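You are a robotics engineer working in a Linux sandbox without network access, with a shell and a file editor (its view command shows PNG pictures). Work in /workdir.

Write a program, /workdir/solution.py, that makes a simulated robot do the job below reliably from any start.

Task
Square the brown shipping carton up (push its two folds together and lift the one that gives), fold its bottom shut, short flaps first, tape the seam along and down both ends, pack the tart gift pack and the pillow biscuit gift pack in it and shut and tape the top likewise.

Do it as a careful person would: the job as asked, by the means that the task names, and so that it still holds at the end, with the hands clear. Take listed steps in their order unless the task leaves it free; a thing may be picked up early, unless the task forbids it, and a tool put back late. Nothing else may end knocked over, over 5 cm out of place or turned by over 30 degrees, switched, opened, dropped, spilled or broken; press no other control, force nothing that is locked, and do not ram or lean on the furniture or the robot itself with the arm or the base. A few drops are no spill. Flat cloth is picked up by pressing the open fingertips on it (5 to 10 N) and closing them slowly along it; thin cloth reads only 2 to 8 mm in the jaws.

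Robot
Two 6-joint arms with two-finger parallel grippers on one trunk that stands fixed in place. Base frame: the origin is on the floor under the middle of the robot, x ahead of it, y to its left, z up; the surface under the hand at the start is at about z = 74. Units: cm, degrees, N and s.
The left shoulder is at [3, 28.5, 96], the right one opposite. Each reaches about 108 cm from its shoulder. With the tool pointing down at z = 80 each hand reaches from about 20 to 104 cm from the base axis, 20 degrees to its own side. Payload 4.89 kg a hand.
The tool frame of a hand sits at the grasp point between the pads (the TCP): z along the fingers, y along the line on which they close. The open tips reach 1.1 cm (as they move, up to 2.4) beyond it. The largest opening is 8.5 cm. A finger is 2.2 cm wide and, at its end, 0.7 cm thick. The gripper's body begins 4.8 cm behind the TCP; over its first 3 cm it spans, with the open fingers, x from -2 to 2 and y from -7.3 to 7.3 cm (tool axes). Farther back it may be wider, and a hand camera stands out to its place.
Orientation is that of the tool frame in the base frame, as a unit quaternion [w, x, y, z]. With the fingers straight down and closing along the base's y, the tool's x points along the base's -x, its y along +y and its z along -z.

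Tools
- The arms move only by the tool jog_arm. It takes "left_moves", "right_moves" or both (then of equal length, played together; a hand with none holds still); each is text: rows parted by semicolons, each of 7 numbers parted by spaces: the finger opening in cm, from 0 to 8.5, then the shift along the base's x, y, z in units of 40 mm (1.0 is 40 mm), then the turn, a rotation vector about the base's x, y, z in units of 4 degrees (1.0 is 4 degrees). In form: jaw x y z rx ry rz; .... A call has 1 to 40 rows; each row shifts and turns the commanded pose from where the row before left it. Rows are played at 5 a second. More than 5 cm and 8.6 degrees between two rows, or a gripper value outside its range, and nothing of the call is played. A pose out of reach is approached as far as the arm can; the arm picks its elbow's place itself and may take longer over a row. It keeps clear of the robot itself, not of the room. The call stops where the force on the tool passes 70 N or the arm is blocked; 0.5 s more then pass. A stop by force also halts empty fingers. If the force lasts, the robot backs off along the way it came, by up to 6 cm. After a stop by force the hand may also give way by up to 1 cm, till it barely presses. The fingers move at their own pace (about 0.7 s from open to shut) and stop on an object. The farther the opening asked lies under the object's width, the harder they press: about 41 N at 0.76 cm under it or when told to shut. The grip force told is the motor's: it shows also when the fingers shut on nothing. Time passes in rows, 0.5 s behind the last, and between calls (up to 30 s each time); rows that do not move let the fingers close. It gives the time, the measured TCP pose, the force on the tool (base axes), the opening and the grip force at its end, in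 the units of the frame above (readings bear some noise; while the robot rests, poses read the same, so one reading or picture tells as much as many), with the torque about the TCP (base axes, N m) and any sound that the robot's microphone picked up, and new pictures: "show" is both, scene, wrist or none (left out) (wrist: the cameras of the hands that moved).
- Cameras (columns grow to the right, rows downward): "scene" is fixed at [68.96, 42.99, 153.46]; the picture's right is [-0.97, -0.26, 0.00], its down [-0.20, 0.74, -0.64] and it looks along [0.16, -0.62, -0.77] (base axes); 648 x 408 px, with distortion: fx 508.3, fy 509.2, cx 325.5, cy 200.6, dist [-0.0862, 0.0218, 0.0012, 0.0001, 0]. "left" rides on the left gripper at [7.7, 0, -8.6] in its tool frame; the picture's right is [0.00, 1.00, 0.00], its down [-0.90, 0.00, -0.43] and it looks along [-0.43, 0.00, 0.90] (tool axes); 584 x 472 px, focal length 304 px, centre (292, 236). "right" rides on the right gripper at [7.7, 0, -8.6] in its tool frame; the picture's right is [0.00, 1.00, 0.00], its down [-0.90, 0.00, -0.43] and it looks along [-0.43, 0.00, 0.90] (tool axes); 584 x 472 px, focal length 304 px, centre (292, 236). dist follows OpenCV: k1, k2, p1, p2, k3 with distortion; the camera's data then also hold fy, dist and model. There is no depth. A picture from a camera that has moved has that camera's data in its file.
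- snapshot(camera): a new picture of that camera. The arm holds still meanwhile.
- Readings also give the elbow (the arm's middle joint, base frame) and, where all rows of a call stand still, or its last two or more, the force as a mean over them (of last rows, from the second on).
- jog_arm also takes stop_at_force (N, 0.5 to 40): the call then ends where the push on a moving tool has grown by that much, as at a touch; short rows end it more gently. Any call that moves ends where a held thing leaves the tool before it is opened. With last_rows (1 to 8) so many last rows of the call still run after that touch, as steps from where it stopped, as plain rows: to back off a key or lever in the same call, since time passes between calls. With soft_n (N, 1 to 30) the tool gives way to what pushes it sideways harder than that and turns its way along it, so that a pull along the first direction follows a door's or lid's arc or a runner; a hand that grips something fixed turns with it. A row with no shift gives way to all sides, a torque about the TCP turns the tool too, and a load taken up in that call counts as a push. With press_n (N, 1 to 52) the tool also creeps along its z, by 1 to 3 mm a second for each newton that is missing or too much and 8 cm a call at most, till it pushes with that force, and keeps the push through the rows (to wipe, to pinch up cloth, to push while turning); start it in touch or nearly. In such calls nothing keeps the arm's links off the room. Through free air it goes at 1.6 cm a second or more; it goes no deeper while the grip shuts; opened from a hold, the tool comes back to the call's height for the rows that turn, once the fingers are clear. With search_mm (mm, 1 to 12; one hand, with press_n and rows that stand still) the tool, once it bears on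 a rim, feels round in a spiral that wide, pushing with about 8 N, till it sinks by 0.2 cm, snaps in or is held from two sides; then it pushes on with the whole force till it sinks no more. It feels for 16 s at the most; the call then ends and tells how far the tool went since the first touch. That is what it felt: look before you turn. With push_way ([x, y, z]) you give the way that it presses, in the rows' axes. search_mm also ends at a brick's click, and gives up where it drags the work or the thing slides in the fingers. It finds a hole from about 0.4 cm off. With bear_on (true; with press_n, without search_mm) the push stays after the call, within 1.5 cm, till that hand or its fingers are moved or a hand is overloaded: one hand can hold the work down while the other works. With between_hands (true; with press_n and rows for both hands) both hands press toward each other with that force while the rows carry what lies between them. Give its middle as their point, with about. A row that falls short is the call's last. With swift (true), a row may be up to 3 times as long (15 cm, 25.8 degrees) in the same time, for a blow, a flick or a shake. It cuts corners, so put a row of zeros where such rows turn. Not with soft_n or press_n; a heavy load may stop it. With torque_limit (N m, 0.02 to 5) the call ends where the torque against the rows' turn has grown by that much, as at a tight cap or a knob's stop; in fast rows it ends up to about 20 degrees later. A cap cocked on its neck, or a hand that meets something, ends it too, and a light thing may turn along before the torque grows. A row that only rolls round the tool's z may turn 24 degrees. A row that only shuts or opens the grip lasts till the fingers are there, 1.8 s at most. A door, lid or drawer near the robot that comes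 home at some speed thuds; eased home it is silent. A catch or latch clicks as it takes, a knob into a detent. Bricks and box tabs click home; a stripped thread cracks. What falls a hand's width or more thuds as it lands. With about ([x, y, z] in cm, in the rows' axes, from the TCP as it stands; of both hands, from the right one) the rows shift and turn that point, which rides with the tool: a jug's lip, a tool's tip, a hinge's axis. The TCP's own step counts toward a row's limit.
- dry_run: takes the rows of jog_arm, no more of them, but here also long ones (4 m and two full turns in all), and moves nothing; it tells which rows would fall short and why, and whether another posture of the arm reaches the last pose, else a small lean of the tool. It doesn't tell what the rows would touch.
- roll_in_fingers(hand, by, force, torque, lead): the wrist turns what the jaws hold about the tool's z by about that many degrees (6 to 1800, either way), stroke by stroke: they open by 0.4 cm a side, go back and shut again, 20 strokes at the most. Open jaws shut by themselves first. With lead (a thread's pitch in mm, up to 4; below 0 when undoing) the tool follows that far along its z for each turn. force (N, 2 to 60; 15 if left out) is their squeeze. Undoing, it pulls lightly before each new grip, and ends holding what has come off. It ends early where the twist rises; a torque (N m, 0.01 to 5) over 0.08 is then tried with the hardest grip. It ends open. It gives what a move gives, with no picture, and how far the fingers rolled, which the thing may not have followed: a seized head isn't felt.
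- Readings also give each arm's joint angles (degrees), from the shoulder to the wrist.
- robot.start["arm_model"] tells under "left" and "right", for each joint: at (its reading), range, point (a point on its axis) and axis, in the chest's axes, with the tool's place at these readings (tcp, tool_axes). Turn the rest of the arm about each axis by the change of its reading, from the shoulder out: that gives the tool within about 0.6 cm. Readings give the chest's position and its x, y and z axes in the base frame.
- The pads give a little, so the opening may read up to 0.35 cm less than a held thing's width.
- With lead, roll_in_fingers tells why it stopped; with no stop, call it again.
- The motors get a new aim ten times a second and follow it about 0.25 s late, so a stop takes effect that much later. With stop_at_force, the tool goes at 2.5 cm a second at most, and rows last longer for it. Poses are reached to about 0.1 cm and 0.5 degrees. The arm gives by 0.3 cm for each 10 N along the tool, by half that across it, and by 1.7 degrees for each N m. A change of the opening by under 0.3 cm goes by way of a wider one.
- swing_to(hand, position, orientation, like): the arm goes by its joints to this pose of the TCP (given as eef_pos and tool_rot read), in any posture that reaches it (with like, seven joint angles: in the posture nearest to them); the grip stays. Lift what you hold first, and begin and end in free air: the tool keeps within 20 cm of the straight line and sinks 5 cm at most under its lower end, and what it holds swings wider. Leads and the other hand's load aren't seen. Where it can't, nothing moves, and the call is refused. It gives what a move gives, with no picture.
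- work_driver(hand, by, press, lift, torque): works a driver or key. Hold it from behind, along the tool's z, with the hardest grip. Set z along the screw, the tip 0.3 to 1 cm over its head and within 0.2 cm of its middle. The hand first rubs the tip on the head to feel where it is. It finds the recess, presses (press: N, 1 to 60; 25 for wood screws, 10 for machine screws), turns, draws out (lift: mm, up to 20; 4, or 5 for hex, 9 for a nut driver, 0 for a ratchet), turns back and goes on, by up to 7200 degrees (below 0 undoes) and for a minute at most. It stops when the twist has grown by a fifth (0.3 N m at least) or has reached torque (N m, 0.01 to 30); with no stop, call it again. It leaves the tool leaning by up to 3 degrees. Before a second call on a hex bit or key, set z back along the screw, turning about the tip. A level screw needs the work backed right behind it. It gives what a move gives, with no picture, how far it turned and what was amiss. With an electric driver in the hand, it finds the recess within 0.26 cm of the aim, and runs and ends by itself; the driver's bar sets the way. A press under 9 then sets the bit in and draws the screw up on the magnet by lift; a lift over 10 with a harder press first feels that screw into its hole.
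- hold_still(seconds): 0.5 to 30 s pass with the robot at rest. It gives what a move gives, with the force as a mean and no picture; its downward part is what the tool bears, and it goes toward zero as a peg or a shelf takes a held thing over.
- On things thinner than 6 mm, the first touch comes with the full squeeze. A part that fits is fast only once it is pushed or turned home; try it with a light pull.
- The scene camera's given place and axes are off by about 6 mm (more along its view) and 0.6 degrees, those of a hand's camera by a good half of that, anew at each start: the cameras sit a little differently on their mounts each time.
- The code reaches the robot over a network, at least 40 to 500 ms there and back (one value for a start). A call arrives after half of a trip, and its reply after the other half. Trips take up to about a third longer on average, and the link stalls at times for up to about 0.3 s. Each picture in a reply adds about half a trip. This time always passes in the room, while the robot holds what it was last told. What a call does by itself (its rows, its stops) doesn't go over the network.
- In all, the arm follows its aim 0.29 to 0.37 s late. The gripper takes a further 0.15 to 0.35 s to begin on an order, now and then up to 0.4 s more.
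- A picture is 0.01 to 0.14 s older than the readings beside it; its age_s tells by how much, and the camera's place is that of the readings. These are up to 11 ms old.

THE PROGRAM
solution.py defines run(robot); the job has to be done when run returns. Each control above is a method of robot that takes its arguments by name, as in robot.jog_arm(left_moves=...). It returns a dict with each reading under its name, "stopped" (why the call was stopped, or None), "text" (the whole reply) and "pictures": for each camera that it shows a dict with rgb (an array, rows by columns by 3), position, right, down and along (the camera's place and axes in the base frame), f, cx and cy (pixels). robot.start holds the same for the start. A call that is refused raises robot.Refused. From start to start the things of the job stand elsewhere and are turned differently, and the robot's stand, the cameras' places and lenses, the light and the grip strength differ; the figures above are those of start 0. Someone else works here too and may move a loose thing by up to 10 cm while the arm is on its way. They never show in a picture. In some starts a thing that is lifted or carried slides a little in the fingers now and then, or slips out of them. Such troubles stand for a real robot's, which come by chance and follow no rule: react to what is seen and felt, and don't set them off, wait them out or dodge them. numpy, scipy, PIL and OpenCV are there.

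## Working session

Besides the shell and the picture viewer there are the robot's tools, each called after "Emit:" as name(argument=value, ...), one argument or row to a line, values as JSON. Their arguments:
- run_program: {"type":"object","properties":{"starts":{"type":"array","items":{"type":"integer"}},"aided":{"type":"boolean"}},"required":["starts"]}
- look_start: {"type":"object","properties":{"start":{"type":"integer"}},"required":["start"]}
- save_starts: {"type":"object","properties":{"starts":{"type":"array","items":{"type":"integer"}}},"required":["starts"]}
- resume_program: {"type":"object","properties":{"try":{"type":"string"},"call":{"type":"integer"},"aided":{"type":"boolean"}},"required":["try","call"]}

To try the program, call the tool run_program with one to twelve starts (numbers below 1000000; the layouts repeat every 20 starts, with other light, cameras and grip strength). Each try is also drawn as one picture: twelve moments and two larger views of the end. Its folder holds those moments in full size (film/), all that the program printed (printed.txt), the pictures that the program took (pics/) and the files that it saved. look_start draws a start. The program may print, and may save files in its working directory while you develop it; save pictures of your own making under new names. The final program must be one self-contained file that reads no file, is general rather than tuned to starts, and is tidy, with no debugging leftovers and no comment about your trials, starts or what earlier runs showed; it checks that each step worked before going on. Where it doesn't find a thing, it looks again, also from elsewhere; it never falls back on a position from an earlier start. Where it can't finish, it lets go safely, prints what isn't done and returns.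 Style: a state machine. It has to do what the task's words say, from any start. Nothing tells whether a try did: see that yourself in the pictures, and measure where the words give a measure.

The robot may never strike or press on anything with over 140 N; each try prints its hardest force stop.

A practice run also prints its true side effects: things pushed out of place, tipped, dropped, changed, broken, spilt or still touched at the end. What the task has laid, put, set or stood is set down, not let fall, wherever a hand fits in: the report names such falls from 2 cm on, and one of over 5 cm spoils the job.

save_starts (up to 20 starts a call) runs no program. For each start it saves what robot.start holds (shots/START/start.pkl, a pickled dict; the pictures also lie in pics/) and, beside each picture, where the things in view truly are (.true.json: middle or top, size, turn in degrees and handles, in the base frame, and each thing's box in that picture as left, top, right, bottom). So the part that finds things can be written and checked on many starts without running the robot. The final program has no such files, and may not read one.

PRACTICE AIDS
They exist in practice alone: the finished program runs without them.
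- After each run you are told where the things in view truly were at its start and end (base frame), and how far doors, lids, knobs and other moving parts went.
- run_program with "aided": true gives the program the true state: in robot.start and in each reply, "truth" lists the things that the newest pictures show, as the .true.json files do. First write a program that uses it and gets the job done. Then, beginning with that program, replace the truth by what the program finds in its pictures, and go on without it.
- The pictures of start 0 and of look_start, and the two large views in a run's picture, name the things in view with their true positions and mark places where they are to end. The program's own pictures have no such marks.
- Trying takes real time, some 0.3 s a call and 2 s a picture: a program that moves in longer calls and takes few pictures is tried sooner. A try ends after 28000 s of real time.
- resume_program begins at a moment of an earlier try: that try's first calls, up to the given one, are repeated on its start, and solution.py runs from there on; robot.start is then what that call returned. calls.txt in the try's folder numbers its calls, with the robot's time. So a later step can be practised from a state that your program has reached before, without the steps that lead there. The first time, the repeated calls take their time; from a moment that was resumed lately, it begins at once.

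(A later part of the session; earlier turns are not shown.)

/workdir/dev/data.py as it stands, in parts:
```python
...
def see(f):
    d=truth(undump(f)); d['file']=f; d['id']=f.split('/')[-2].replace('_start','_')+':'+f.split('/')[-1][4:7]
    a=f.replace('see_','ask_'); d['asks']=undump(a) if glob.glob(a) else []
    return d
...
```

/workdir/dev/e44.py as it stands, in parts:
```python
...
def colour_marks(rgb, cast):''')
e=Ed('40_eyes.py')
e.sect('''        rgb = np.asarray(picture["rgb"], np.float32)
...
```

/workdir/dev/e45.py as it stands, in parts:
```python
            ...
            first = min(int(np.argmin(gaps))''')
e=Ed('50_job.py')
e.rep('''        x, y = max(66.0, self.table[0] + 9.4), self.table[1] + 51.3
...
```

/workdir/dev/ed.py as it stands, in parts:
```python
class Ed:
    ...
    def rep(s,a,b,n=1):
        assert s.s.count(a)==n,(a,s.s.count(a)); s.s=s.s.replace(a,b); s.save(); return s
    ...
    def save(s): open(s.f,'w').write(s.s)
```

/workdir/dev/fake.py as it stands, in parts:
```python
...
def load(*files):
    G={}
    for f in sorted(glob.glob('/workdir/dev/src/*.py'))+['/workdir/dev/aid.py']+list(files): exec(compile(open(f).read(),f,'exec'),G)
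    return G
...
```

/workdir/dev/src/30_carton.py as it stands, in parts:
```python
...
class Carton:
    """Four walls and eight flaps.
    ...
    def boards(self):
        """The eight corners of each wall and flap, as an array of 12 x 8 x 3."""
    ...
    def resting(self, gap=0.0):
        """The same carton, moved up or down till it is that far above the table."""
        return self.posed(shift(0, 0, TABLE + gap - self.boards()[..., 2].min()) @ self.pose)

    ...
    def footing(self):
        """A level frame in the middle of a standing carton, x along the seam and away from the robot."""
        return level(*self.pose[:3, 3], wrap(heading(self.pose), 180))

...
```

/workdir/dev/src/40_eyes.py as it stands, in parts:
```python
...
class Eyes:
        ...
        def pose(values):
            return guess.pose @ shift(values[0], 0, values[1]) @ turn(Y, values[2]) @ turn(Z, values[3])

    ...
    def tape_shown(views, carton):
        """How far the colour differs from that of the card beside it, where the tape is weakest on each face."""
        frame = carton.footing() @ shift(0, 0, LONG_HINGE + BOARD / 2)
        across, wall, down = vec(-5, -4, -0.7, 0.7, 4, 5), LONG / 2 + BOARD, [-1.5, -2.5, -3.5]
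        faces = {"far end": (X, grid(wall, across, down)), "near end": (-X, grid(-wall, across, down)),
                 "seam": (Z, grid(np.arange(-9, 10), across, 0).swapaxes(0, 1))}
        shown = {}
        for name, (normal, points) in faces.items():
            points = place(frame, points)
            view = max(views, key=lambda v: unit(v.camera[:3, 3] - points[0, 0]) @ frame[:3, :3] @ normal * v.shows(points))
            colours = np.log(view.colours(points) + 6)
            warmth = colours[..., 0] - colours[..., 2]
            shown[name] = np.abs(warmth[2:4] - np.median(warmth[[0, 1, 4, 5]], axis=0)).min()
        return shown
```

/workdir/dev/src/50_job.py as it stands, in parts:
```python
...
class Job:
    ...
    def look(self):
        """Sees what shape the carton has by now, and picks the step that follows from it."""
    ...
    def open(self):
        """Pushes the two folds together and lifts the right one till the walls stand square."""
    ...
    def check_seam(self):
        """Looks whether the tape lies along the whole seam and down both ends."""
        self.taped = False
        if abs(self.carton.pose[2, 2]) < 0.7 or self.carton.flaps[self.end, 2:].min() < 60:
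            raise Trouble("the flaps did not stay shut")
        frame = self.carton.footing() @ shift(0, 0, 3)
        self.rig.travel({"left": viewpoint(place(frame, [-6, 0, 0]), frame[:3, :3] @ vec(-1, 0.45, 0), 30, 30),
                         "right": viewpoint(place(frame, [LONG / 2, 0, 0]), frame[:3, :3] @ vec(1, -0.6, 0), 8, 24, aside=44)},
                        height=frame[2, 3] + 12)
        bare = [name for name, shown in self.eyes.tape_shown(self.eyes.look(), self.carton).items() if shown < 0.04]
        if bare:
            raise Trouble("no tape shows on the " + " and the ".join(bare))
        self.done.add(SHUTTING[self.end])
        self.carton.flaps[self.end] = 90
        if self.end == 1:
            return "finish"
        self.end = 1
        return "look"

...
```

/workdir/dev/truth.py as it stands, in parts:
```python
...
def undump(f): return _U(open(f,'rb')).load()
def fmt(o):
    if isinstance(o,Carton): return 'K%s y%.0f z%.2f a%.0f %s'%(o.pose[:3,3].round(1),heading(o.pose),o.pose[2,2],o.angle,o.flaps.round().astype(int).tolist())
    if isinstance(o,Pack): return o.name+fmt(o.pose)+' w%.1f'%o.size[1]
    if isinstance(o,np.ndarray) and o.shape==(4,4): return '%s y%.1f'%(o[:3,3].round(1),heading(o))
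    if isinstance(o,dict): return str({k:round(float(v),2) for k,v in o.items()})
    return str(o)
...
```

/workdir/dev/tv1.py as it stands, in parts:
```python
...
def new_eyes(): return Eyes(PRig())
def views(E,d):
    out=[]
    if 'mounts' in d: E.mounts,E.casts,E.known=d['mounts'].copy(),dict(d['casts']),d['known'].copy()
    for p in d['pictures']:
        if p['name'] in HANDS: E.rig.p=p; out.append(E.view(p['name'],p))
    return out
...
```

View /workdir/v/m.png

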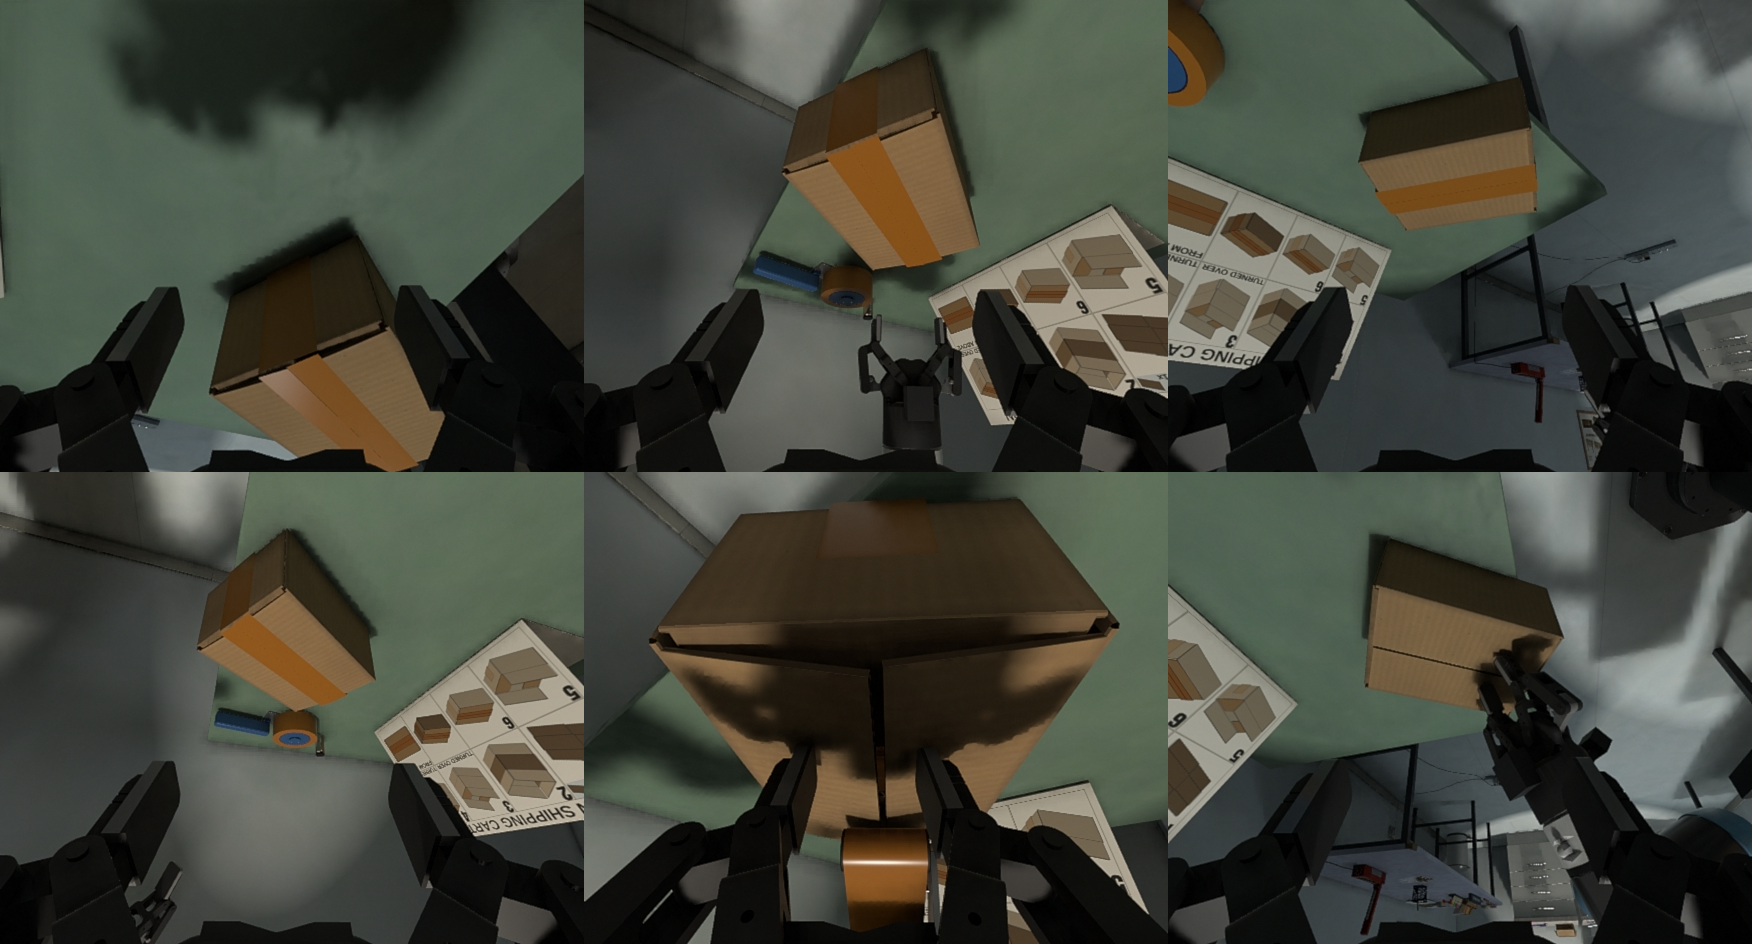

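```bash
cd /workdir && python3 - <<'E'
import pickle,glob,numpy as np
from PIL import Image
def pic(run,n,i=0):
    d=pickle.load(open('runs/%s/see_%03d.pkl'%(run,n),'rb')); return Image.fromarray(np.asarray(d['pictures'][i]['rgb']).astype('uint8'))
ims=[pic('044_start89',230),pic('044_start89',251,0),pic('044_start89',259,0),pic('044_start89',92),pic('044_start93',261),pic('044_start82',256)]
m=Image.new('RGB',(584*3,472*2))
for k,i in enumerate(ims): m.paste(i,((k%3)*584,(k//3)*472))
m.save('v/m.png')
import glob
for f in sorted(glob.glob('runs/04[34]_start*/see_*.pkl')):
    d=pickle.load(open(f,'rb'))
    if d['state']=='aim roller':
        T={t['name']:t for t in d['pictures'][0]['truth']}
        print(f[5:],{k[22:]:t['now'] for k,t in T.items() if 'flap' in k and abs(t['now'])>60},{k[22:]:t['now'] for k,t in T.items() if 'wall' in k and 'now' in t}, d['pictures'][0]['tools']['left'][2,3].round(2))
E
```

```text
043_start75/see_092.pkl {'left bottom flap': 89.7, 'back bottom flap': 88.2, 'front bottom flap': 90.0, 'right bottom flap': 89.7} {'left wall': 88.1, 'back wall': 91.9, 'right wall': 88.1} 93.78
043_start75/see_094.pkl {'left bottom flap': 89.7, 'back bottom flap': 88.2, 'front bottom flap': 90.0, 'right bottom flap': 89.7} {'left wall': 88.1, 'back wall': 91.9, 'right wall': 88.1} 93.78
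043_start75/see_272.pkl {'right top flap': 90.0, 'front top flap': 90.3, 'back top flap': 89.8, 'right bottom flap': 89.7, 'left top flap': 90.0, 'front bottom flap': 90.0, 'left bottom flap': 89.7} {'right wall': 89.6, 'back wall': 90.4, 'left wall': 89.6} 86.81
043_start76/see_092.pkl {'left bottom flap': 89.7, 'front bottom flap': 90.0, 'back bottom flap': 89.0, 'right bottom flap': 89.7} {'left wall': 87.2, 'back wall': 92.8, 'right wall': 87.2} 93.77
043_start76/see_259.pkl {'right top flap': 90.0, 'front top flap': 90.3, 'back top flap': 89.9, 'left top flap': 90.0, 'front bottom flap': 90.0, 'back bottom flap': 90.0, 'left bottom flap': 89.7} {'right wall': 89.3, 'back wall': 90.7, 'left wall': 89.3} 86.82
043_start77/see_092.pkl {'left bottom flap': 89.7, 'back bottom flap': 88.8, 'front bottom flap': 89.5, 'right bottom flap': 89.6} {'left wall': 88.4, 'back wall': 91.6, 'right wall': 88.4} 93.81
043_start77/see_248.pkl {'right top flap': 89.7, 'front top flap': 90.0, 'back top flap': 89.8, 'left top flap': 89.7, 'front bottom flap': 90.0, 'back bottom flap': 90.0, 'left bottom flap': 89.7} {'right wall': 89.4, 'back wall': 90.6, 'left wall': 89.4} 86.86
043_start78/see_092.pkl {'left bottom flap': 89.7, 'front bottom flap': 90.0, 'back bottom flap': 89.1, 'right bottom flap': 89.7} {'left wall': 88.2, 'back wall': 91.8, 'right wall': 88.2} 93.76
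043_start78/see_251.pkl {'right top flap': 89.7, 'front top flap': 90.0, 'back top flap': 89.0, 'left top flap': 89.7, 'front bottom flap': 90.0, 'back bottom flap': 90.0, 'left bottom flap': 89.7} {'right wall': 89.4, 'back wall': 90.6, 'left wall': 89.4} 86.89
043_start79/see_092.pkl {'left bottom flap': 89.9, 'front bottom flap': 90.3, 'back bottom flap': 88.7, 'right bottom flap': 89.9} {'left wall': 87.2, 'back wall': 92.8, 'right wall': 87.2} 93.78
043_start79/see_094.pkl {'left bottom flap': 89.9, 'front bottom flap': 90.3, 'back bottom flap': 88.7, 'right bottom flap': 89.9} {'left wall': 87.2, 'back wall': 92.8, 'right wall': 87.2} 93.78
043_start79/see_263.pkl {'right top flap': 90.0, 'front top flap': 90.3, 'back top flap': 89.3, 'left top flap': 90.0, 'right bottom flap': 89.7, 'front bottom flap': 90.0, 'left bottom flap': 89.7} {'right wall': 89.4, 'back wall': 90.6, 'left wall': 89.4} 86.84
043_start80/see_093.pkl {'left bottom flap': 89.7, 'front bottom flap': 89.5, 'back bottom flap': 88.5, 'right bottom flap': 89.6} {'left wall': 87.2, 'back wall': 92.8, 'right wall': 87.2} 93.81
043_start80/see_281.pkl {'right top flap': 89.7, 'front top flap': 90.0, 'back top flap': 89.1, 'left top flap': 89.7} {'right wall': 89.4, 'back wall': 90.6, 'left wall': 89.4} 86.86
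043_start81/see_093.pkl {'left bottom flap': 89.7, 'front bottom flap': 89.8, 'back bottom flap': 88.6, 'right bottom flap': 89.7} {'left wall': 87.9, 'back wall': 92.1, 'right wall': 87.9} 93.77
043_start81/see_095.pkl {'left bottom flap': 89.7, 'front bottom flap': 89.8, 'back bottom flap': 88.6, 'right bottom flap': 89.7} {'left wall': 87.9, 'back wall': 92.1, 'right wall': 87.9} 93.77
043_start81/see_255.pkl {'right top flap': 90.0, 'front top flap': 90.3, 'back top flap': 90.3, 'left top flap': 90.0, 'front bottom flap': 90.0, 'back bottom flap': 90.0, 'left bottom flap': 89.7} {'right wall': 89.7, 'back wall': 90.3, 'left wall': 89.7} 86.83
043_start82/see_095.pkl {'left bottom flap': 89.7, 'front bottom flap': 89.2, 'back bottom flap': 88.4, 'right bottom flap': 89.6} {'left wall': 87.6, 'back wall': 92.4, 'right wall': 87.6} 93.85
043_start82/see_097.pkl {'left bottom flap': 89.7, 'front bottom flap': 89.2, 'back bottom flap': 88.4, 'right bottom flap': 89.6} {'left wall': 87.6, 'back wall': 92.4, 'right wall': 87.6} 93.85
043_start83/see_092.pkl {'left bottom flap': 89.7, 'back bottom flap': 88.5, 'front bottom flap': 89.6, 'right bottom flap': 89.6} {'left wall': 87.6, 'back wall': 92.4, 'right wall': 87.6} 93.81
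043_start83/see_094.pkl {'left bottom flap': 89.7, 'back bottom flap': 88.5, 'front bottom flap': 89.6, 'right bottom flap': 89.6} {'left wall': 87.6, 'back wall': 92.4, 'right wall': 87.6} 93.81
043_start83/see_252.pkl {'right top flap': 90.0, 'front top flap': 90.3, 'back top flap': 90.3, 'left top flap': 90.0, 'front bottom flap': 90.0, 'back bottom flap': 90.0, 'left bottom flap': 89.7} {'right wall': 89.2, 'back wall': 90.8, 'left wall': 89.2} 86.8
043_start84/see_092.pkl {'left bottom flap': 89.9, 'front bottom flap': 90.3, 'back bottom flap': 89.5, 'right bottom flap': 89.9} {'left wall': 87.2, 'back wall': 92.8, 'right wall': 87.2} 93.75
043_start84/see_094.pkl {'left bottom flap': 89.9, 'front bottom flap': 90.3, 'back bottom flap': 89.5, 'right bottom flap': 89.9} {'left wall': 87.2, 'back wall': 92.8, 'right wall': 87.2} 93.75
043_start84/see_157.pkl {'left bottom flap': 89.9, 'front bottom flap': 90.2, 'back bottom flap': 89.9, 'right bottom flap': 89.9} {'left wall': 87.5, 'back wall': 92.5, 'right wall': 87.5} 93.77
043_start84/see_159.pkl {'left bottom flap': 89.9, 'front bottom flap': 90.2, 'back bottom flap': 89.9, 'right bottom flap': 89.9} {'left wall': 87.5, 'back wall': 92.5, 'right wall': 87.5} 93.77
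043_start85/see_114.pkl {'left bottom flap': 89.7, 'front bottom flap': 89.6, 'back bottom flap': 88.2, 'right bottom flap': 89.6} {'left wall': 87.2, 'back wall': 92.8, 'right wall': 87.2} 93.82
043_start85/see_272.pkl {'right top flap': 89.7, 'front top flap': 89.7, 'back top flap': 89.2, 'left top flap': 89.7, 'front bottom flap': 90.0, 'back bottom flap': 90.0, 'left bottom flap': 89.7} {'right wall': 89.2, 'back wall': 90.8, 'left wall': 89.2} 86.9
043_start86/see_092.pkl {'left bottom flap': 89.7, 'back bottom flap': 88.8, 'front bottom flap': 90.0, 'right bottom flap': 89.7} {'left wall': 88.9, 'back wall': 91.1, 'right wall': 88.9} 93.79
043_start86/see_094.pkl {'left bottom flap': 89.7, 'back bottom flap': 88.8, 'front bottom flap': 90.0, 'right bottom flap': 89.7} {'left wall': 88.9, 'back wall': 91.1, 'right wall': 88.9} 93.79
043_start86/see_252.pkl {'right top flap': 90.0, 'front top flap': 90.3, 'back top flap': 90.3, 'left top flap': 90.0, 'front bottom flap': 90.0, 'back bottom flap': 90.0, 'left bottom flap': 89.7} {'right wall': 89.3, 'back wall': 90.7, 'left wall': 89.3} 86.82
044_start80/see_104.pkl {'left bottom flap': 89.6, 'back bottom flap': 87.7, 'front bottom flap': 89.3, 'right bottom flap': 89.6} {'left wall': 89.7, 'back wall': 90.3, 'right wall': 89.7} 93.83
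044_start82/see_092.pkl {'left bottom flap': 89.7, 'front bottom flap': 89.5, 'back bottom flap': 88.8, 'right bottom flap': 89.6} {'left wall': 87.2, 'back wall': 92.8, 'right wall': 87.2} 93.81
044_start82/see_094.pkl {'left bottom flap': 89.7, 'front bottom flap': 89.5, 'back bottom flap': 88.8, 'right bottom flap': 89.6} {'left wall': 87.2, 'back wall': 92.8, 'right wall': 87.2} 93.81
044_start82/see_254.pkl {'right top flap': 89.9, 'front top flap': 90.3, 'back top flap': 90.3, 'left top flap': 89.9, 'front bottom flap': 90.0, 'back bottom flap': 90.0, 'left bottom flap': 89.7} {'right wall': 89.3, 'back wall': 90.7, 'left wall': 89.3} 86.82
044_start82/see_256.pkl {'right top flap': 89.9, 'front top flap': 90.3, 'back top flap': 90.3, 'left top flap': 89.9, 'front bottom flap': 90.0, 'back bottom flap': 90.0, 'left bottom flap': 89.7} {'right wall': 89.3, 'back wall': 90.7, 'left wall': 89.3} 86.82
044_start84/see_092.pkl {'left bottom flap': 89.7, 'front bottom flap': 89.2, 'back bottom flap': 88.2, 'right bottom flap': 89.6} {'left wall': 87.6, 'back wall': 92.4, 'right wall': 87.6} 93.86
044_start84/see_094.pkl {'left bottom flap': 89.7, 'front bottom flap': 89.2, 'back bottom flap': 88.2, 'right bottom flap': 89.6} {'left wall': 87.6, 'back wall': 92.4, 'right wall': 87.6} 93.86
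044_start89/see_092.pkl {'left bottom flap': 89.7, 'front bottom flap': 89.1, 'back bottom flap': 87.0, 'right bottom flap': 89.6} {'left wall': 87.2, 'back wall': 92.8, 'right wall': 87.2} 93.84
044_start89/see_282.pkl {'right top flap': 89.2, 'front top flap': 79.2, 'back top flap': 81.0, 'left top flap': 89.1, 'front bottom flap': 90.0, 'back bottom flap': 90.0, 'left bottom flap': 89.7} {'right wall': 89.2, 'back wall': 90.8, 'left wall': 89.2} 87.67
044_start93/see_092.pkl {'left bottom flap': 89.7, 'back bottom flap': 88.1, 'front bottom flap': 89.3, 'right bottom flap': 89.6} {'left wall': 87.3, 'back wall': 92.7, 'right wall': 87.3} 93.85
044_start93/see_094.pkl {'left bottom flap': 89.7, 'back bottom flap': 88.1, 'front bottom flap': 89.3, 'right bottom flap': 89.6} {'left wall': 87.3, 'back wall': 92.7, 'right wall': 87.3} 93.85
044_start93/see_261.pkl {'right top flap': 90.0, 'front top flap': 90.1, 'back top flap': 90.3, 'left top flap': 90.0, 'front bottom flap': 90.0, 'back bottom flap': 90.0, 'left bottom flap': 89.7} {'right wall': 89.4, 'back wall': 90.6, 'left wall': 89.4} 86.83
```

View /workdir/v/m.png

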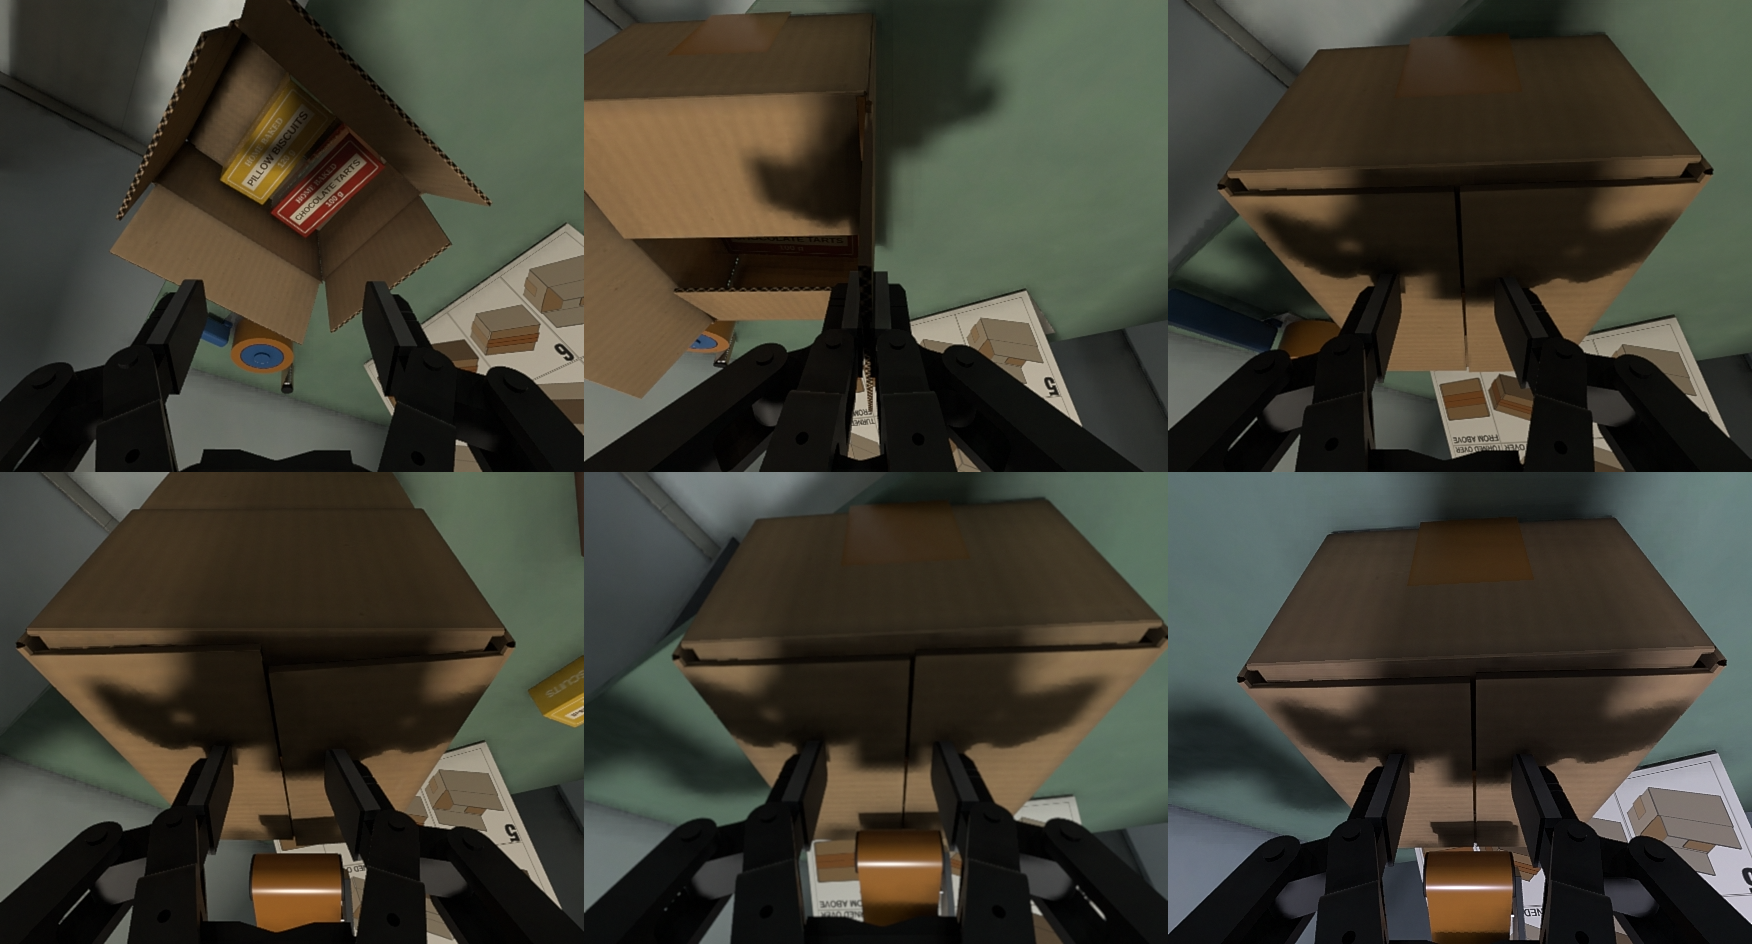

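```bash
cd /workdir && awk '/== check seam/{f=1} f' runs/044_start84/log.txt | head -30 | cut -c1-200; sed -n 136,160p runs/044_start84/calls.txt; grep -E "^roll \[ *(9.9|7.5|11.7)" runs/044_start80/log.txt | cut -c1-100; grep -h -B2 -A3 "left the tool" runs/04[234]*/log.txt | grep -E "==|left the tool" | cut -c1-150
```

```text
== check seam @137 t391
#140 tape_shown {'far end': 0.24, 'near end': 0.5, 'seam': 0.74} sup []  0s
== look @140 t396
#143 carton K[ 72.6 -11.1  86.2] y-32 z1.00 a88 [[90, 90, 90, 90], [0, 0, 0, 0]] sup [0.92 0.92 0.9  0.73] err [0.1 0.1 0.1] 0.1 a1 f-1 3s
== turn over @143 t401
#146 fit_carton K[ 72.5 -11.1  86.2] y-32 z1.00 a86 [[90, 90, 90, 90], [0, 0, 0, 0]] sup [0.87] err [-0.   0.1  0.1] 0.2 a-1 f-1 1s
  !150 stopped in row 5 (right hand): the held thing left the tool; the commanded pose is now the measured one 
== look @153 t427
?156 carton K[ 68.6 -12.2  79.2] y166 z-1.00 a92 [[90, 90, 90, 90], [0, 85, 0, 0]] sup [0.37 0.35 0.91 0.36 0.44 0.89] err [ 0.2  0.1 -6.9] 180.0 a4 f85 13s
== spread @156 t430
?159 fit_carton K[ 68.5 -12.2  79.2] y167 z-1.00 a93 [[90, 90, 90, 90], [0, 85, 0, 0]] sup [0.58] err [ 0.1  0.1 -6.9] 180.0 a5 f-1 1s
== look @162 t460
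?165 carton K[ 67.9 -14.   79.2] y167 z-1.00 a92 [[90, 90, 90, 90], [0, 85, 3, -1]] sup [0.72] err [ 0.1  0.  -6.9] 180.0 a5 f84 1s
== spread @165 t463
?168 fit_carton K[ 67.9 -14.   79.2] y167 z-1.00 a93 [[90, 90, 90, 90], [0, 85, 3, -1]] sup [0.49] err [ 0.1  0.  -6.9] 180.0 a6 f84 1s
== look @171 t480
?174 carton None sup [0.44 0.49 0.56 0.3  0.27 0.6 ]  16s
?177 carton K[ 65.7 -14.2  79.2] y171 z-1.00 a90 [[90, 90, 90, 90], [0, 85, 24, 0]] sup [0.64 0.64 0.5  0.31 0.29 0.69] err [ 0.2  2.4 -2.1] 179.8 a2 f85 39s
== spread @177 t503
?180 fit_carton K[ 65.3 -14.1  79.2] y171 z-1.00 a88 [[90, 90, 90, 90], [0, 85, 24, 0]] sup [0.29] err [-0.2  2.4 -2.1] 179.8 a0 f85 1s
#180  t=538 L p[66.3 -9.1 97.4] F[0.4 0.8 0.2] T[-0.04  0.01  0.01] w0.01 R p[ 64.8 -18.7  97.2] F[-0.8  0.  -0.5] T[-0.03  0.02 -0.01] w0.00
spread: the carton is no longer where it was seen
== recover @181 t538
== look @185 t552
?188 carton None sup [0.55 0.57 0.57 0.3  0.29 0.61]  14s
?191 carton K[ 65.7 -14.2  79.2] y171 z-1.00 a90 [[90, 90, 90, 90], [0, 85, 24, 0]] sup [0.68 0.68 0.52 0.32 0.31 0.72] err [ 0.2  2.4 -2.1] 179.7 a2 f85 38s
== spread @191 t574
?194 fit_carton K[ 65.4 -14.1  79.2] y171 z-1.00 a88 [[90, 90, 90, 90], [0, 85, 24, 0]] sup [0.3] err [-0.2  2.4 -2.1] 179.8 a0 f85 1s
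#194  t=609 L p[66.3 -9.  97.3] F[ 0.5 -0.1  0.3] T[0.   0.01 0.03] w0.00 R p[ 64.8 -18.6  97.2] F[ 0.   0.  -0.5] T[-0.01  0.03  0.  ] w0.00
spread: the carton is no longer where it was seen
136 391.2 s snapshot
137 391.6 s snapshot
138 396.4 s jog_arm
139 396.6 s snapshot
140 397.0 s snapshot
141 401.0 s jog_arm
142 401.2 s snapshot
143 401.7 s snapshot
144 409.5 s jog_arm
145 409.6 s snapshot
146 410.1 s snapshot
147 412.2 s jog_arm
148 414.2 s jog_arm
149 415.9 s jog_arm
150 417.6 s jog_arm
151 422.5 s jog_arm
152 424.6 s jog_arm
153 426.6 s jog_arm
154 430.4 s jog_arm
155 430.5 s snapshot
156 430.9 s snapshot
157 447.6 s jog_arm
158 447.8 s snapshot
159 448.2 s snapshot
160 450.3 s jog_arm
roll [ 11.7  -4.8 -30. ] [-1.8 -0.3 -0.2] [0.8 0.  0. ]  2.19 T0.50
roll [ 11.7  -4.8 -30. ] [-5.1 -0.3 -0.5] [0.42 0.   0.  ]  rip 2.19 T0.89
roll [ 11.7  -3.  -30. ] [-4.7 -0.2  0.3] [0.37 0.   0.  ]  rip 2.19 T0.91
roll [ 11.7  -1.1 -30. ] [-4.9 -0.1  0.1] [0.29 0.   0.  ]  rip 2.19 T0.96
roll [ 11.7  -0.3 -30. ] [-5.2 -0.5  0.4] [0.22 0.   0.  ]  2.19 T1.01
roll [ 11.7   0.2 -30. ] [-5.2 -0.1 -0.4] [0.22 0.   0.  ]  2.19 T0.95
roll [ 11.7   0.6 -30. ] [-2.2 -0.4 -2.5] [0.22 0.   0.  ]  rip 2.19 T0.20
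roll [ 11.7   1.  -30. ] [-0.4  0.  -0.4] [0.22 0.   0.  ]  2.19 T0.11
roll [  9.9   1.4 -10. ] [-2.4  0.1 -4.7] [0.22 0.   0.25]  2.19 T0.34
roll [  9.9   1.4 -10. ] [-3.5  0.1 -4.4] [0.22 0.   0.12]  2.19 T0.34
roll [  9.9   1.4 -10. ] [-4.4 -0.3 -6. ] [ 0.22  0.   -0.01]  2.19 T0.45
roll [  9.9   1.4 -10. ] [-4.1  0.1 -7.8] [ 0.22  0.   -0.08]  2.19 T0.34
roll [ 7.5  1.4 -8.5] [-11.8  -0.1 -11.2] [ 0.22  0.   -0.07]  2.21 T1.79
== aim roller @111 t292
  !112 stopped in row 9 (right hand): the held thing left the tool; the commanded pose is now the measured one 
== recover @113 t295
== put gun back @286 t771
  !288 stopped in row 26 (right hand): the held thing left the tool; the commanded pose is now the measured one 
== recover @289 t782
  !294 stopped in row 4 (left hand): the held thing left the tool; the commanded pose is now the measured one 
tape seam: a move was stopped in row 4 (left hand): the held thing left the tool
== recover @295 t874
== put gun back @297 t880
== put pack @202 t573
  !203 stopped in row 8 (left hand): the held thing left the tool; the commanded pose is now the measured one 
== recover @204 t576
== turn over @143 t401
  !150 stopped in row 5 (right hand): the held thing left the tool; the commanded pose is now the measured one 
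== look @153 t427
== spread @156 t430
== turn over @162 t419
  !170 stopped in row 4 (right hand): the held thing left the tool; the commanded pose is now the measured one 
== look @171 t440
== spread @174 t444
```

```bash
cd /workdir && python3 - <<'E'
import pickle,glob,numpy as np
from PIL import Image
def pic(run,n,i=0):
    d=pickle.load(open('runs/%s/see_%03d.pkl'%(run,n),'rb')); return Image.fromarray(np.asarray(d['pictures'][i]['rgb']).astype('uint8'))
print([f[-7:-4] for f in sorted(glob.glob('runs/044_start84/see_*.pkl'))])
import os
ns=[int(f[-7:-4]) for f in sorted(glob.glob('runs/044_start84/see_*.pkl')) if 138<int(f[-7:-4])<160]
ims=[pic('044_start84',n,i) for n in ns[-3:] for i in (0,1)]
m=Image.new('RGB',(584*3,472*2))
for k,i in enumerate(ims): m.paste(i,((k//2)*584,(k%2)*472))
m.save('v/m.png'); print(ns)
E
```

```text
['003', '006', '009', '017', '021', '034', '037', '056', '059', '067', '069', '074', '082', '084', '086', '092', '094', '134', '137', '140', '143', '146', '156', '159', '165', '168', '174', '177', '180', '188', '191', '194', '202', '205', '208', '216', '219', '222', '230', '233', '236', '244', '247']
[140, 143, 146, 156, 159]
```

View /workdir/v/m.png

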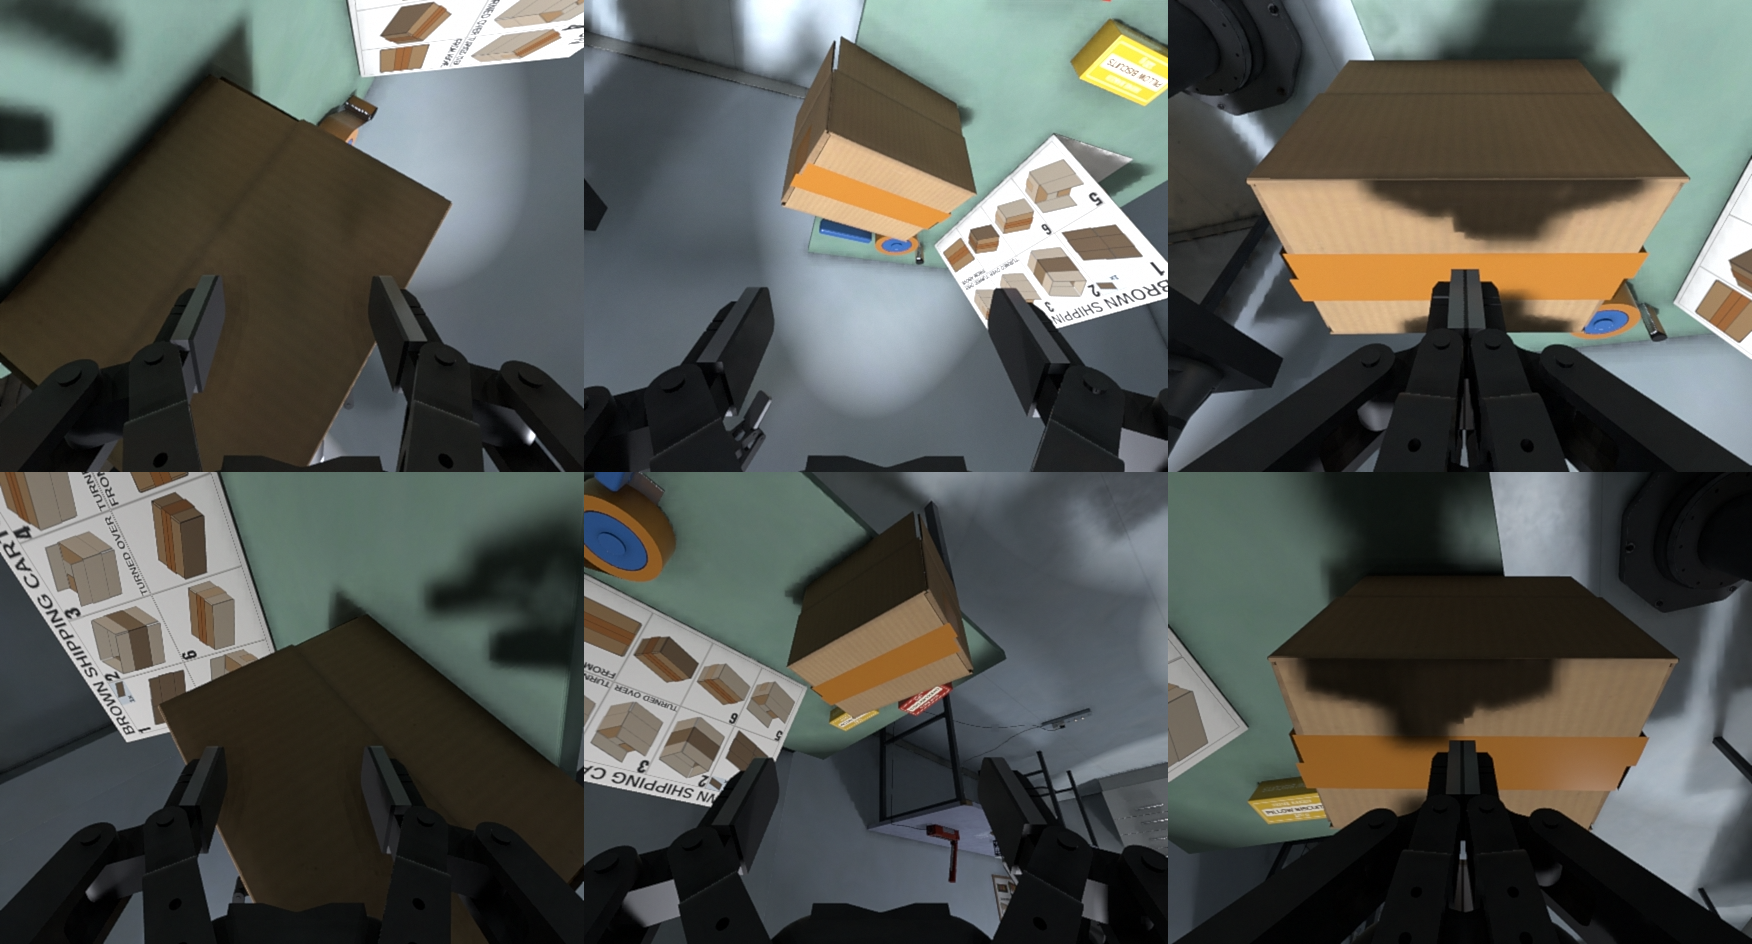

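```bash
cd /workdir/dev && cat tv10.py | head -40; sed -n 1,60p tv1.py; cat ed.py
```

```text
"""tv10.py RUN_START:N ... : re-run the recorded vision calls and draw them"""
from tv1 import *
ims=[];lab=[]
for a in sys.argv[1:]:
    if '/' in a: ims.append(np.array(Image.open('/workdir/runs/'+a.replace('_','_start')+'.png').convert('RGB'))); lab.append(a); continue
    d=get(a); E=new_eyes(); V=views(E,d); r,n=a.split(':')
    for name,args,res in undump(glob.glob('/workdir/runs/%s/ask_%s*'%(r.replace('_','_start'),n))[0]):
        if name in('carton','fit_carton'):
            c,f=E.fit_carton(V,args[0]); print(a,name,'sup %.2f len %d'%(f.support,f.length),err(c,args[0]).round(1),'res',res is not None)
            ims+=[show(v,'carton',[args[0].boards(),c.boards()]) for v in V]; lab+=[a]*len(V)
        if name=='pack':
            ims+=[show(v,args[0].name,[res.shape()] if res else [],tint=.1) for v in V]; lab+=[a]*len(V)
sheet(ims,min(len(ims),3),.9,lab)
from data import *
from PIL import Image, ImageDraw
import time
class PRig:
    def pose(s,h): return s.p['tools'][h]
    def width(s,h): return s.p['jaws'][h]
def new_eyes(): return Eyes(PRig())
def views(E,d):
    out=[]
    if 'mounts' in d: E.mounts,E.casts,E.known=d['mounts'].copy(),dict(d['casts']),d['known'].copy()
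    for p in d['pictures']:
        if p['name'] in HANDS: E.rig.p=p; out.append(E.view(p['name'],p))
    return out
def show(v,colour,shapes=(),cols=((0,255,255),(255,0,255),(255,255,0),(0,255,0),(255,255,255),(255,128,0)),tint=.3):
    m=v.marks[colour]; im=(v.rgb/255)**.7*255
    im=im*(1-tint)+tint*np.stack([m.clip(0,1)*255,0*m,(-m).clip(0,1)*255],-1); im=im.astype('uint8').copy()
    for s,c in zip(shapes,cols):
        if s is None: continue
        cs,_=cv2.findContours(v.cover(s).astype('uint8'),cv2.RETR_LIST,cv2.CHAIN_APPROX_NONE); cv2.drawContours(im,cs,-1,c,1)
    return im
def sheet(ims,cols,scale,labels=None):
    W=Image.new('RGB',(int(584*scale)*cols,int(472*scale)*((len(ims)+cols-1)//cols)))
    for k,im in enumerate(ims):
        i=Image.fromarray(im); s=min(584/i.width,472/i.height)*scale; i=i.resize((int(i.width*s),int(i.height*s)),Image.LANCZOS)
        if labels: ImageDraw.Draw(i).text((3,3),labels[k],fill=(255,255,0))
        W.paste(i,((k%cols)*int(584*scale),(k//cols)*int(472*scale)))
    W.save('/workdir/v/m.png')
def err(c,t):
    d=c.pose[:3,3]-t.pose[:3,3]; w=between(t.pose,c.pose)[1]
    return np.r_[d,w[2],c.angle-t.angle,np.where(getattr(t,'known',True),c.flaps-t.flaps,0).ravel()]
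def perr(p,t,per=360): return None if p is None else np.r_[(p-t)[:2,3],wrap(heading(p)-heading(t),per)].round(1)
def get(a):
    r,n=a.split(':'); return see(glob.glob('/workdir/runs/%s/see_%s*'%(r.replace('_','_start'),n))[0])
class Ed:
    def __init__(s,f): s.f='/workdir/dev/src/'+f; s.s=open(s.f).read()
    def rep(s,a,b,n=1):
        assert s.s.count(a)==n,(a,s.s.count(a)); s.s=s.s.replace(a,b); s.save(); return s
    def sect(s,a,b,new):
        i=s.s.index(a); j=s.s.index(b,i) if b else len(s.s); s.s=s.s[:i]+new+s.s[j:]; s.save(); return s
    def save(s): open(s.f,'w').write(s.s)
```

```bash
cd /workdir/dev && export OMP_NUM_THREADS=1 && python3 - <<'E'
from ed import Ed
e=Ed('40_eyes.py')
e.rep('''        """How far the colour differs from that of the card beside it, where the tape is weakest on each face."""''',
'''        """For spots along the upper strip, face by face: how far their colour is from that of the card beside them."""''')
e.rep('''axis=0)).min()''','''axis=0)).ravel()''')
Ed('50_job.py').rep('''        bare = [name for name, shown in self.eyes.tape_shown(self.eyes.look(), self.carton).items() if shown < 0.04]''',
'''        bare = [name for name, shown in self.eyes.tape_shown(self.eyes.look(), self.carton).items() if shown.min() < 0.04]''')
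E
sed -i 's/round(float(v),2) for k,v in o.items()/round(float(np.min(v)),2) for k,v in o.items()/' truth.py
cat data.py | head -20
cat > tv11.py <<'E'
from tv1 import *
out={0:[],1:[]}
for f in sorted(glob.glob('/workdir/runs/04[234]_start*/ask_*.pkl')):
    for name,args,res in undump(f):
        if name=='carton' and args[1]==1 and res is not None and abs(res.pose[2,2])>.7 and res.boards()[...,2].max()>88:
            d=see(f.replace('ask_','see_')); E=new_eyes(); V=views(E,d)
            T={t['name']:t for p in d['pictures'] for t in p['truth']}
            z=[t['centre'][2] for k,t in T.items() if k.endswith('wall')]
            up=int(np.mean(z)>83)
            c=Carton(res.footing(),90,[np.full(4,90),np.zeros(4)]).resting()
            s=E.tape_shown(V,c)['seam']; out[up].append((np.median(s).round(2),s.min().round(2),f[14:]))
for k in out: out[k].sort(); print(k,len(out[k]),out[k][:5],out[k][-5:])
E
timeout 500 python3 tv11.py
```

```text
"""offline vision data: see files with true poses"""
import glob,pickle,sys,json,numpy as np
sys.path.insert(0,'/workdir/dev')
SRC=''.join(open(f).read() for f in sorted(glob.glob('/workdir/dev/src/*.py')))
exec(SRC); exec(open('/workdir/dev/aid.py').read()); exec(open('/workdir/dev/truth.py').read())
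class S0(Spy):
    def __init__(s): s.T={}; s.ever={}
def truth(d):
    s=S0()
    for p in d['pictures']: s.take(p)
    K=s.K(); c=None
    if K is not None:
        F=np.array(d['guess'][2]).copy() if d.get('kind') in('carton','glance') else np.zeros((2,4)); known=np.zeros((2,4),bool)
        for e,en in enumerate(('bottom','top')):
            for i,w in enumerate(('left','right','front','back')):
                t=s.T.get('C %s %s flap'%(w,en))
                if t: F[e,i]=t['now']; known[e,i]=True
        c=Carton(K,s.ang,F); c.known=known
    d['true']=c; d['T']=s.T
    g=s.T.get('blue tape gun'); d['truegun']=g and level(*g['centre'],g['yaw'])@shift(13.95,-4.9,0)
0 161 [(np.float32(0.03), np.float32(0.0), '042_start65/ask_284.pkl'), (np.float32(0.03), np.float32(0.0), '042_start72/ask_236.pkl'), (np.float32(0.03), np.float32(0.0), '042_start73/ask_227.pkl'), (np.float32(0.03), np.float32(0.0), '042_start74/ask_227.pkl'), (np.float32(0.03), np.float32(0.0), '043_start76/ask_173.pkl')] [(np.float32(0.32), np.float32(0.1), '043_start79/ask_217.pkl'), (np.float32(0.33), np.float32(0.02), '043_start78/ask_205.pkl'), (np.float32(0.33), np.float32(0.03), '042_start73/ask_206.pkl'), (np.float32(0.35), np.float32(0.01), '043_start86/ask_206.pkl'), (np.float32(0.36), np.float32(0.06), '043_start83/ask_206.pkl')]
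1 30 [(np.float32(0.01), np.float32(0.0), '044_start84/ask_205.pkl'), (np.float32(0.02), np.float32(0.0), '044_start84/ask_177.pkl'), (np.float32(0.02), np.float32(0.0), '044_start84/ask_191.pkl'), (np.float32(0.02), np.float32(0.0), '044_start84/ask_219.pkl'), (np.float32(0.02), np.float32(0.0), '044_start84/ask_233.pkl')] [(np.float32(0.81), np.float32(0.75), '043_start75/ask_142.pkl'), (np.float32(0.81), np.float32(0.76), '043_start78/ask_142.pkl'), (np.float32(0.81), np.float32(0.76), '043_start86/ask_142.pkl'), (np.float32(0.82), np.float32(0.76), '042_start68/ask_144.pkl'), (np.float32(0.83), np.float32(0.78), '043_start77/ask_139.pkl')]
```

```bash
cd /workdir/dev && export OMP_NUM_THREADS=1 && sed -i 's/^for k in out.*/print([(float(a),float(b),c[4:]) for a,b,c in sorted(out[1])]); print(np.sort([b for a,b,c in out[0]])[-10:])/' tv11.py && timeout 500 python3 tv11.py | sed 's/0000[0-9]*//g; s/9999[0-9]*/9/g'
```

```text
[(0.009, 0.0, 'start84/ask_205.pkl'), (0.019, 0.0, 'start84/ask_177.pkl'), (0.019, 0.0, 'start84/ask_191.pkl'), (0.019, 0.0, 'start84/ask_219.pkl'), (0.019, 0.0, 'start84/ask_233.pkl'), (0.019, 0.0, 'start84/ask_247.pkl'), (0.75, 0.69, 'start76/ask_149.pkl'), (0.769, 0.72, 'start73/ask_142.pkl'), (0.779, 0.73, 'start82/ask_146.pkl'), (0.779, 0.74, 'start72/ask_151.pkl'), (0.779, 0.74, 'start74/ask_143.pkl'), (0.779, 0.74, 'start82/ask_147.pkl'), (0.779, 0.74, 'start93/ask_142.pkl'), (0.779, 0.75, 'start65/ask_200.pkl'), (0.779, 0.75, 'start81/ask_145.pkl'), (0.79, 0.72, 'start83/ask_141.pkl'), (0.79, 0.74, 'start71/ask_139.pkl'), (0.79, 0.74, 'start84/ask_156.pkl'), (0.79, 0.75, 'start80/ask_145.pkl'), (0.79, 0.759, 'start84/ask_165.pkl'), (0.8, 0.75, 'start79/ask_142.pkl'), (0.8, 0.759, 'start84/ask_207.pkl'), (0.8, 0.759, 'start85/ask_163.pkl'),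 (0.8, 0.759, 'start89/ask_150.pkl'), (0.8, 0.769, 'start84/ask_143.pkl'), (0.81, 0.75, 'start75/ask_142.pkl'), (0.81, 0.759, 'start78/ask_142.pkl'), (0.81, 0.759, 'start86/ask_142.pkl'), (0.819, 0.759, 'start68/ask_144.pkl'), (0.829, 0.779, 'start77/ask_139.pkl')]
[0.01 0.02 0.02 0.02 0.02 0.02 0.03 0.03 0.06 0.1 ]
```

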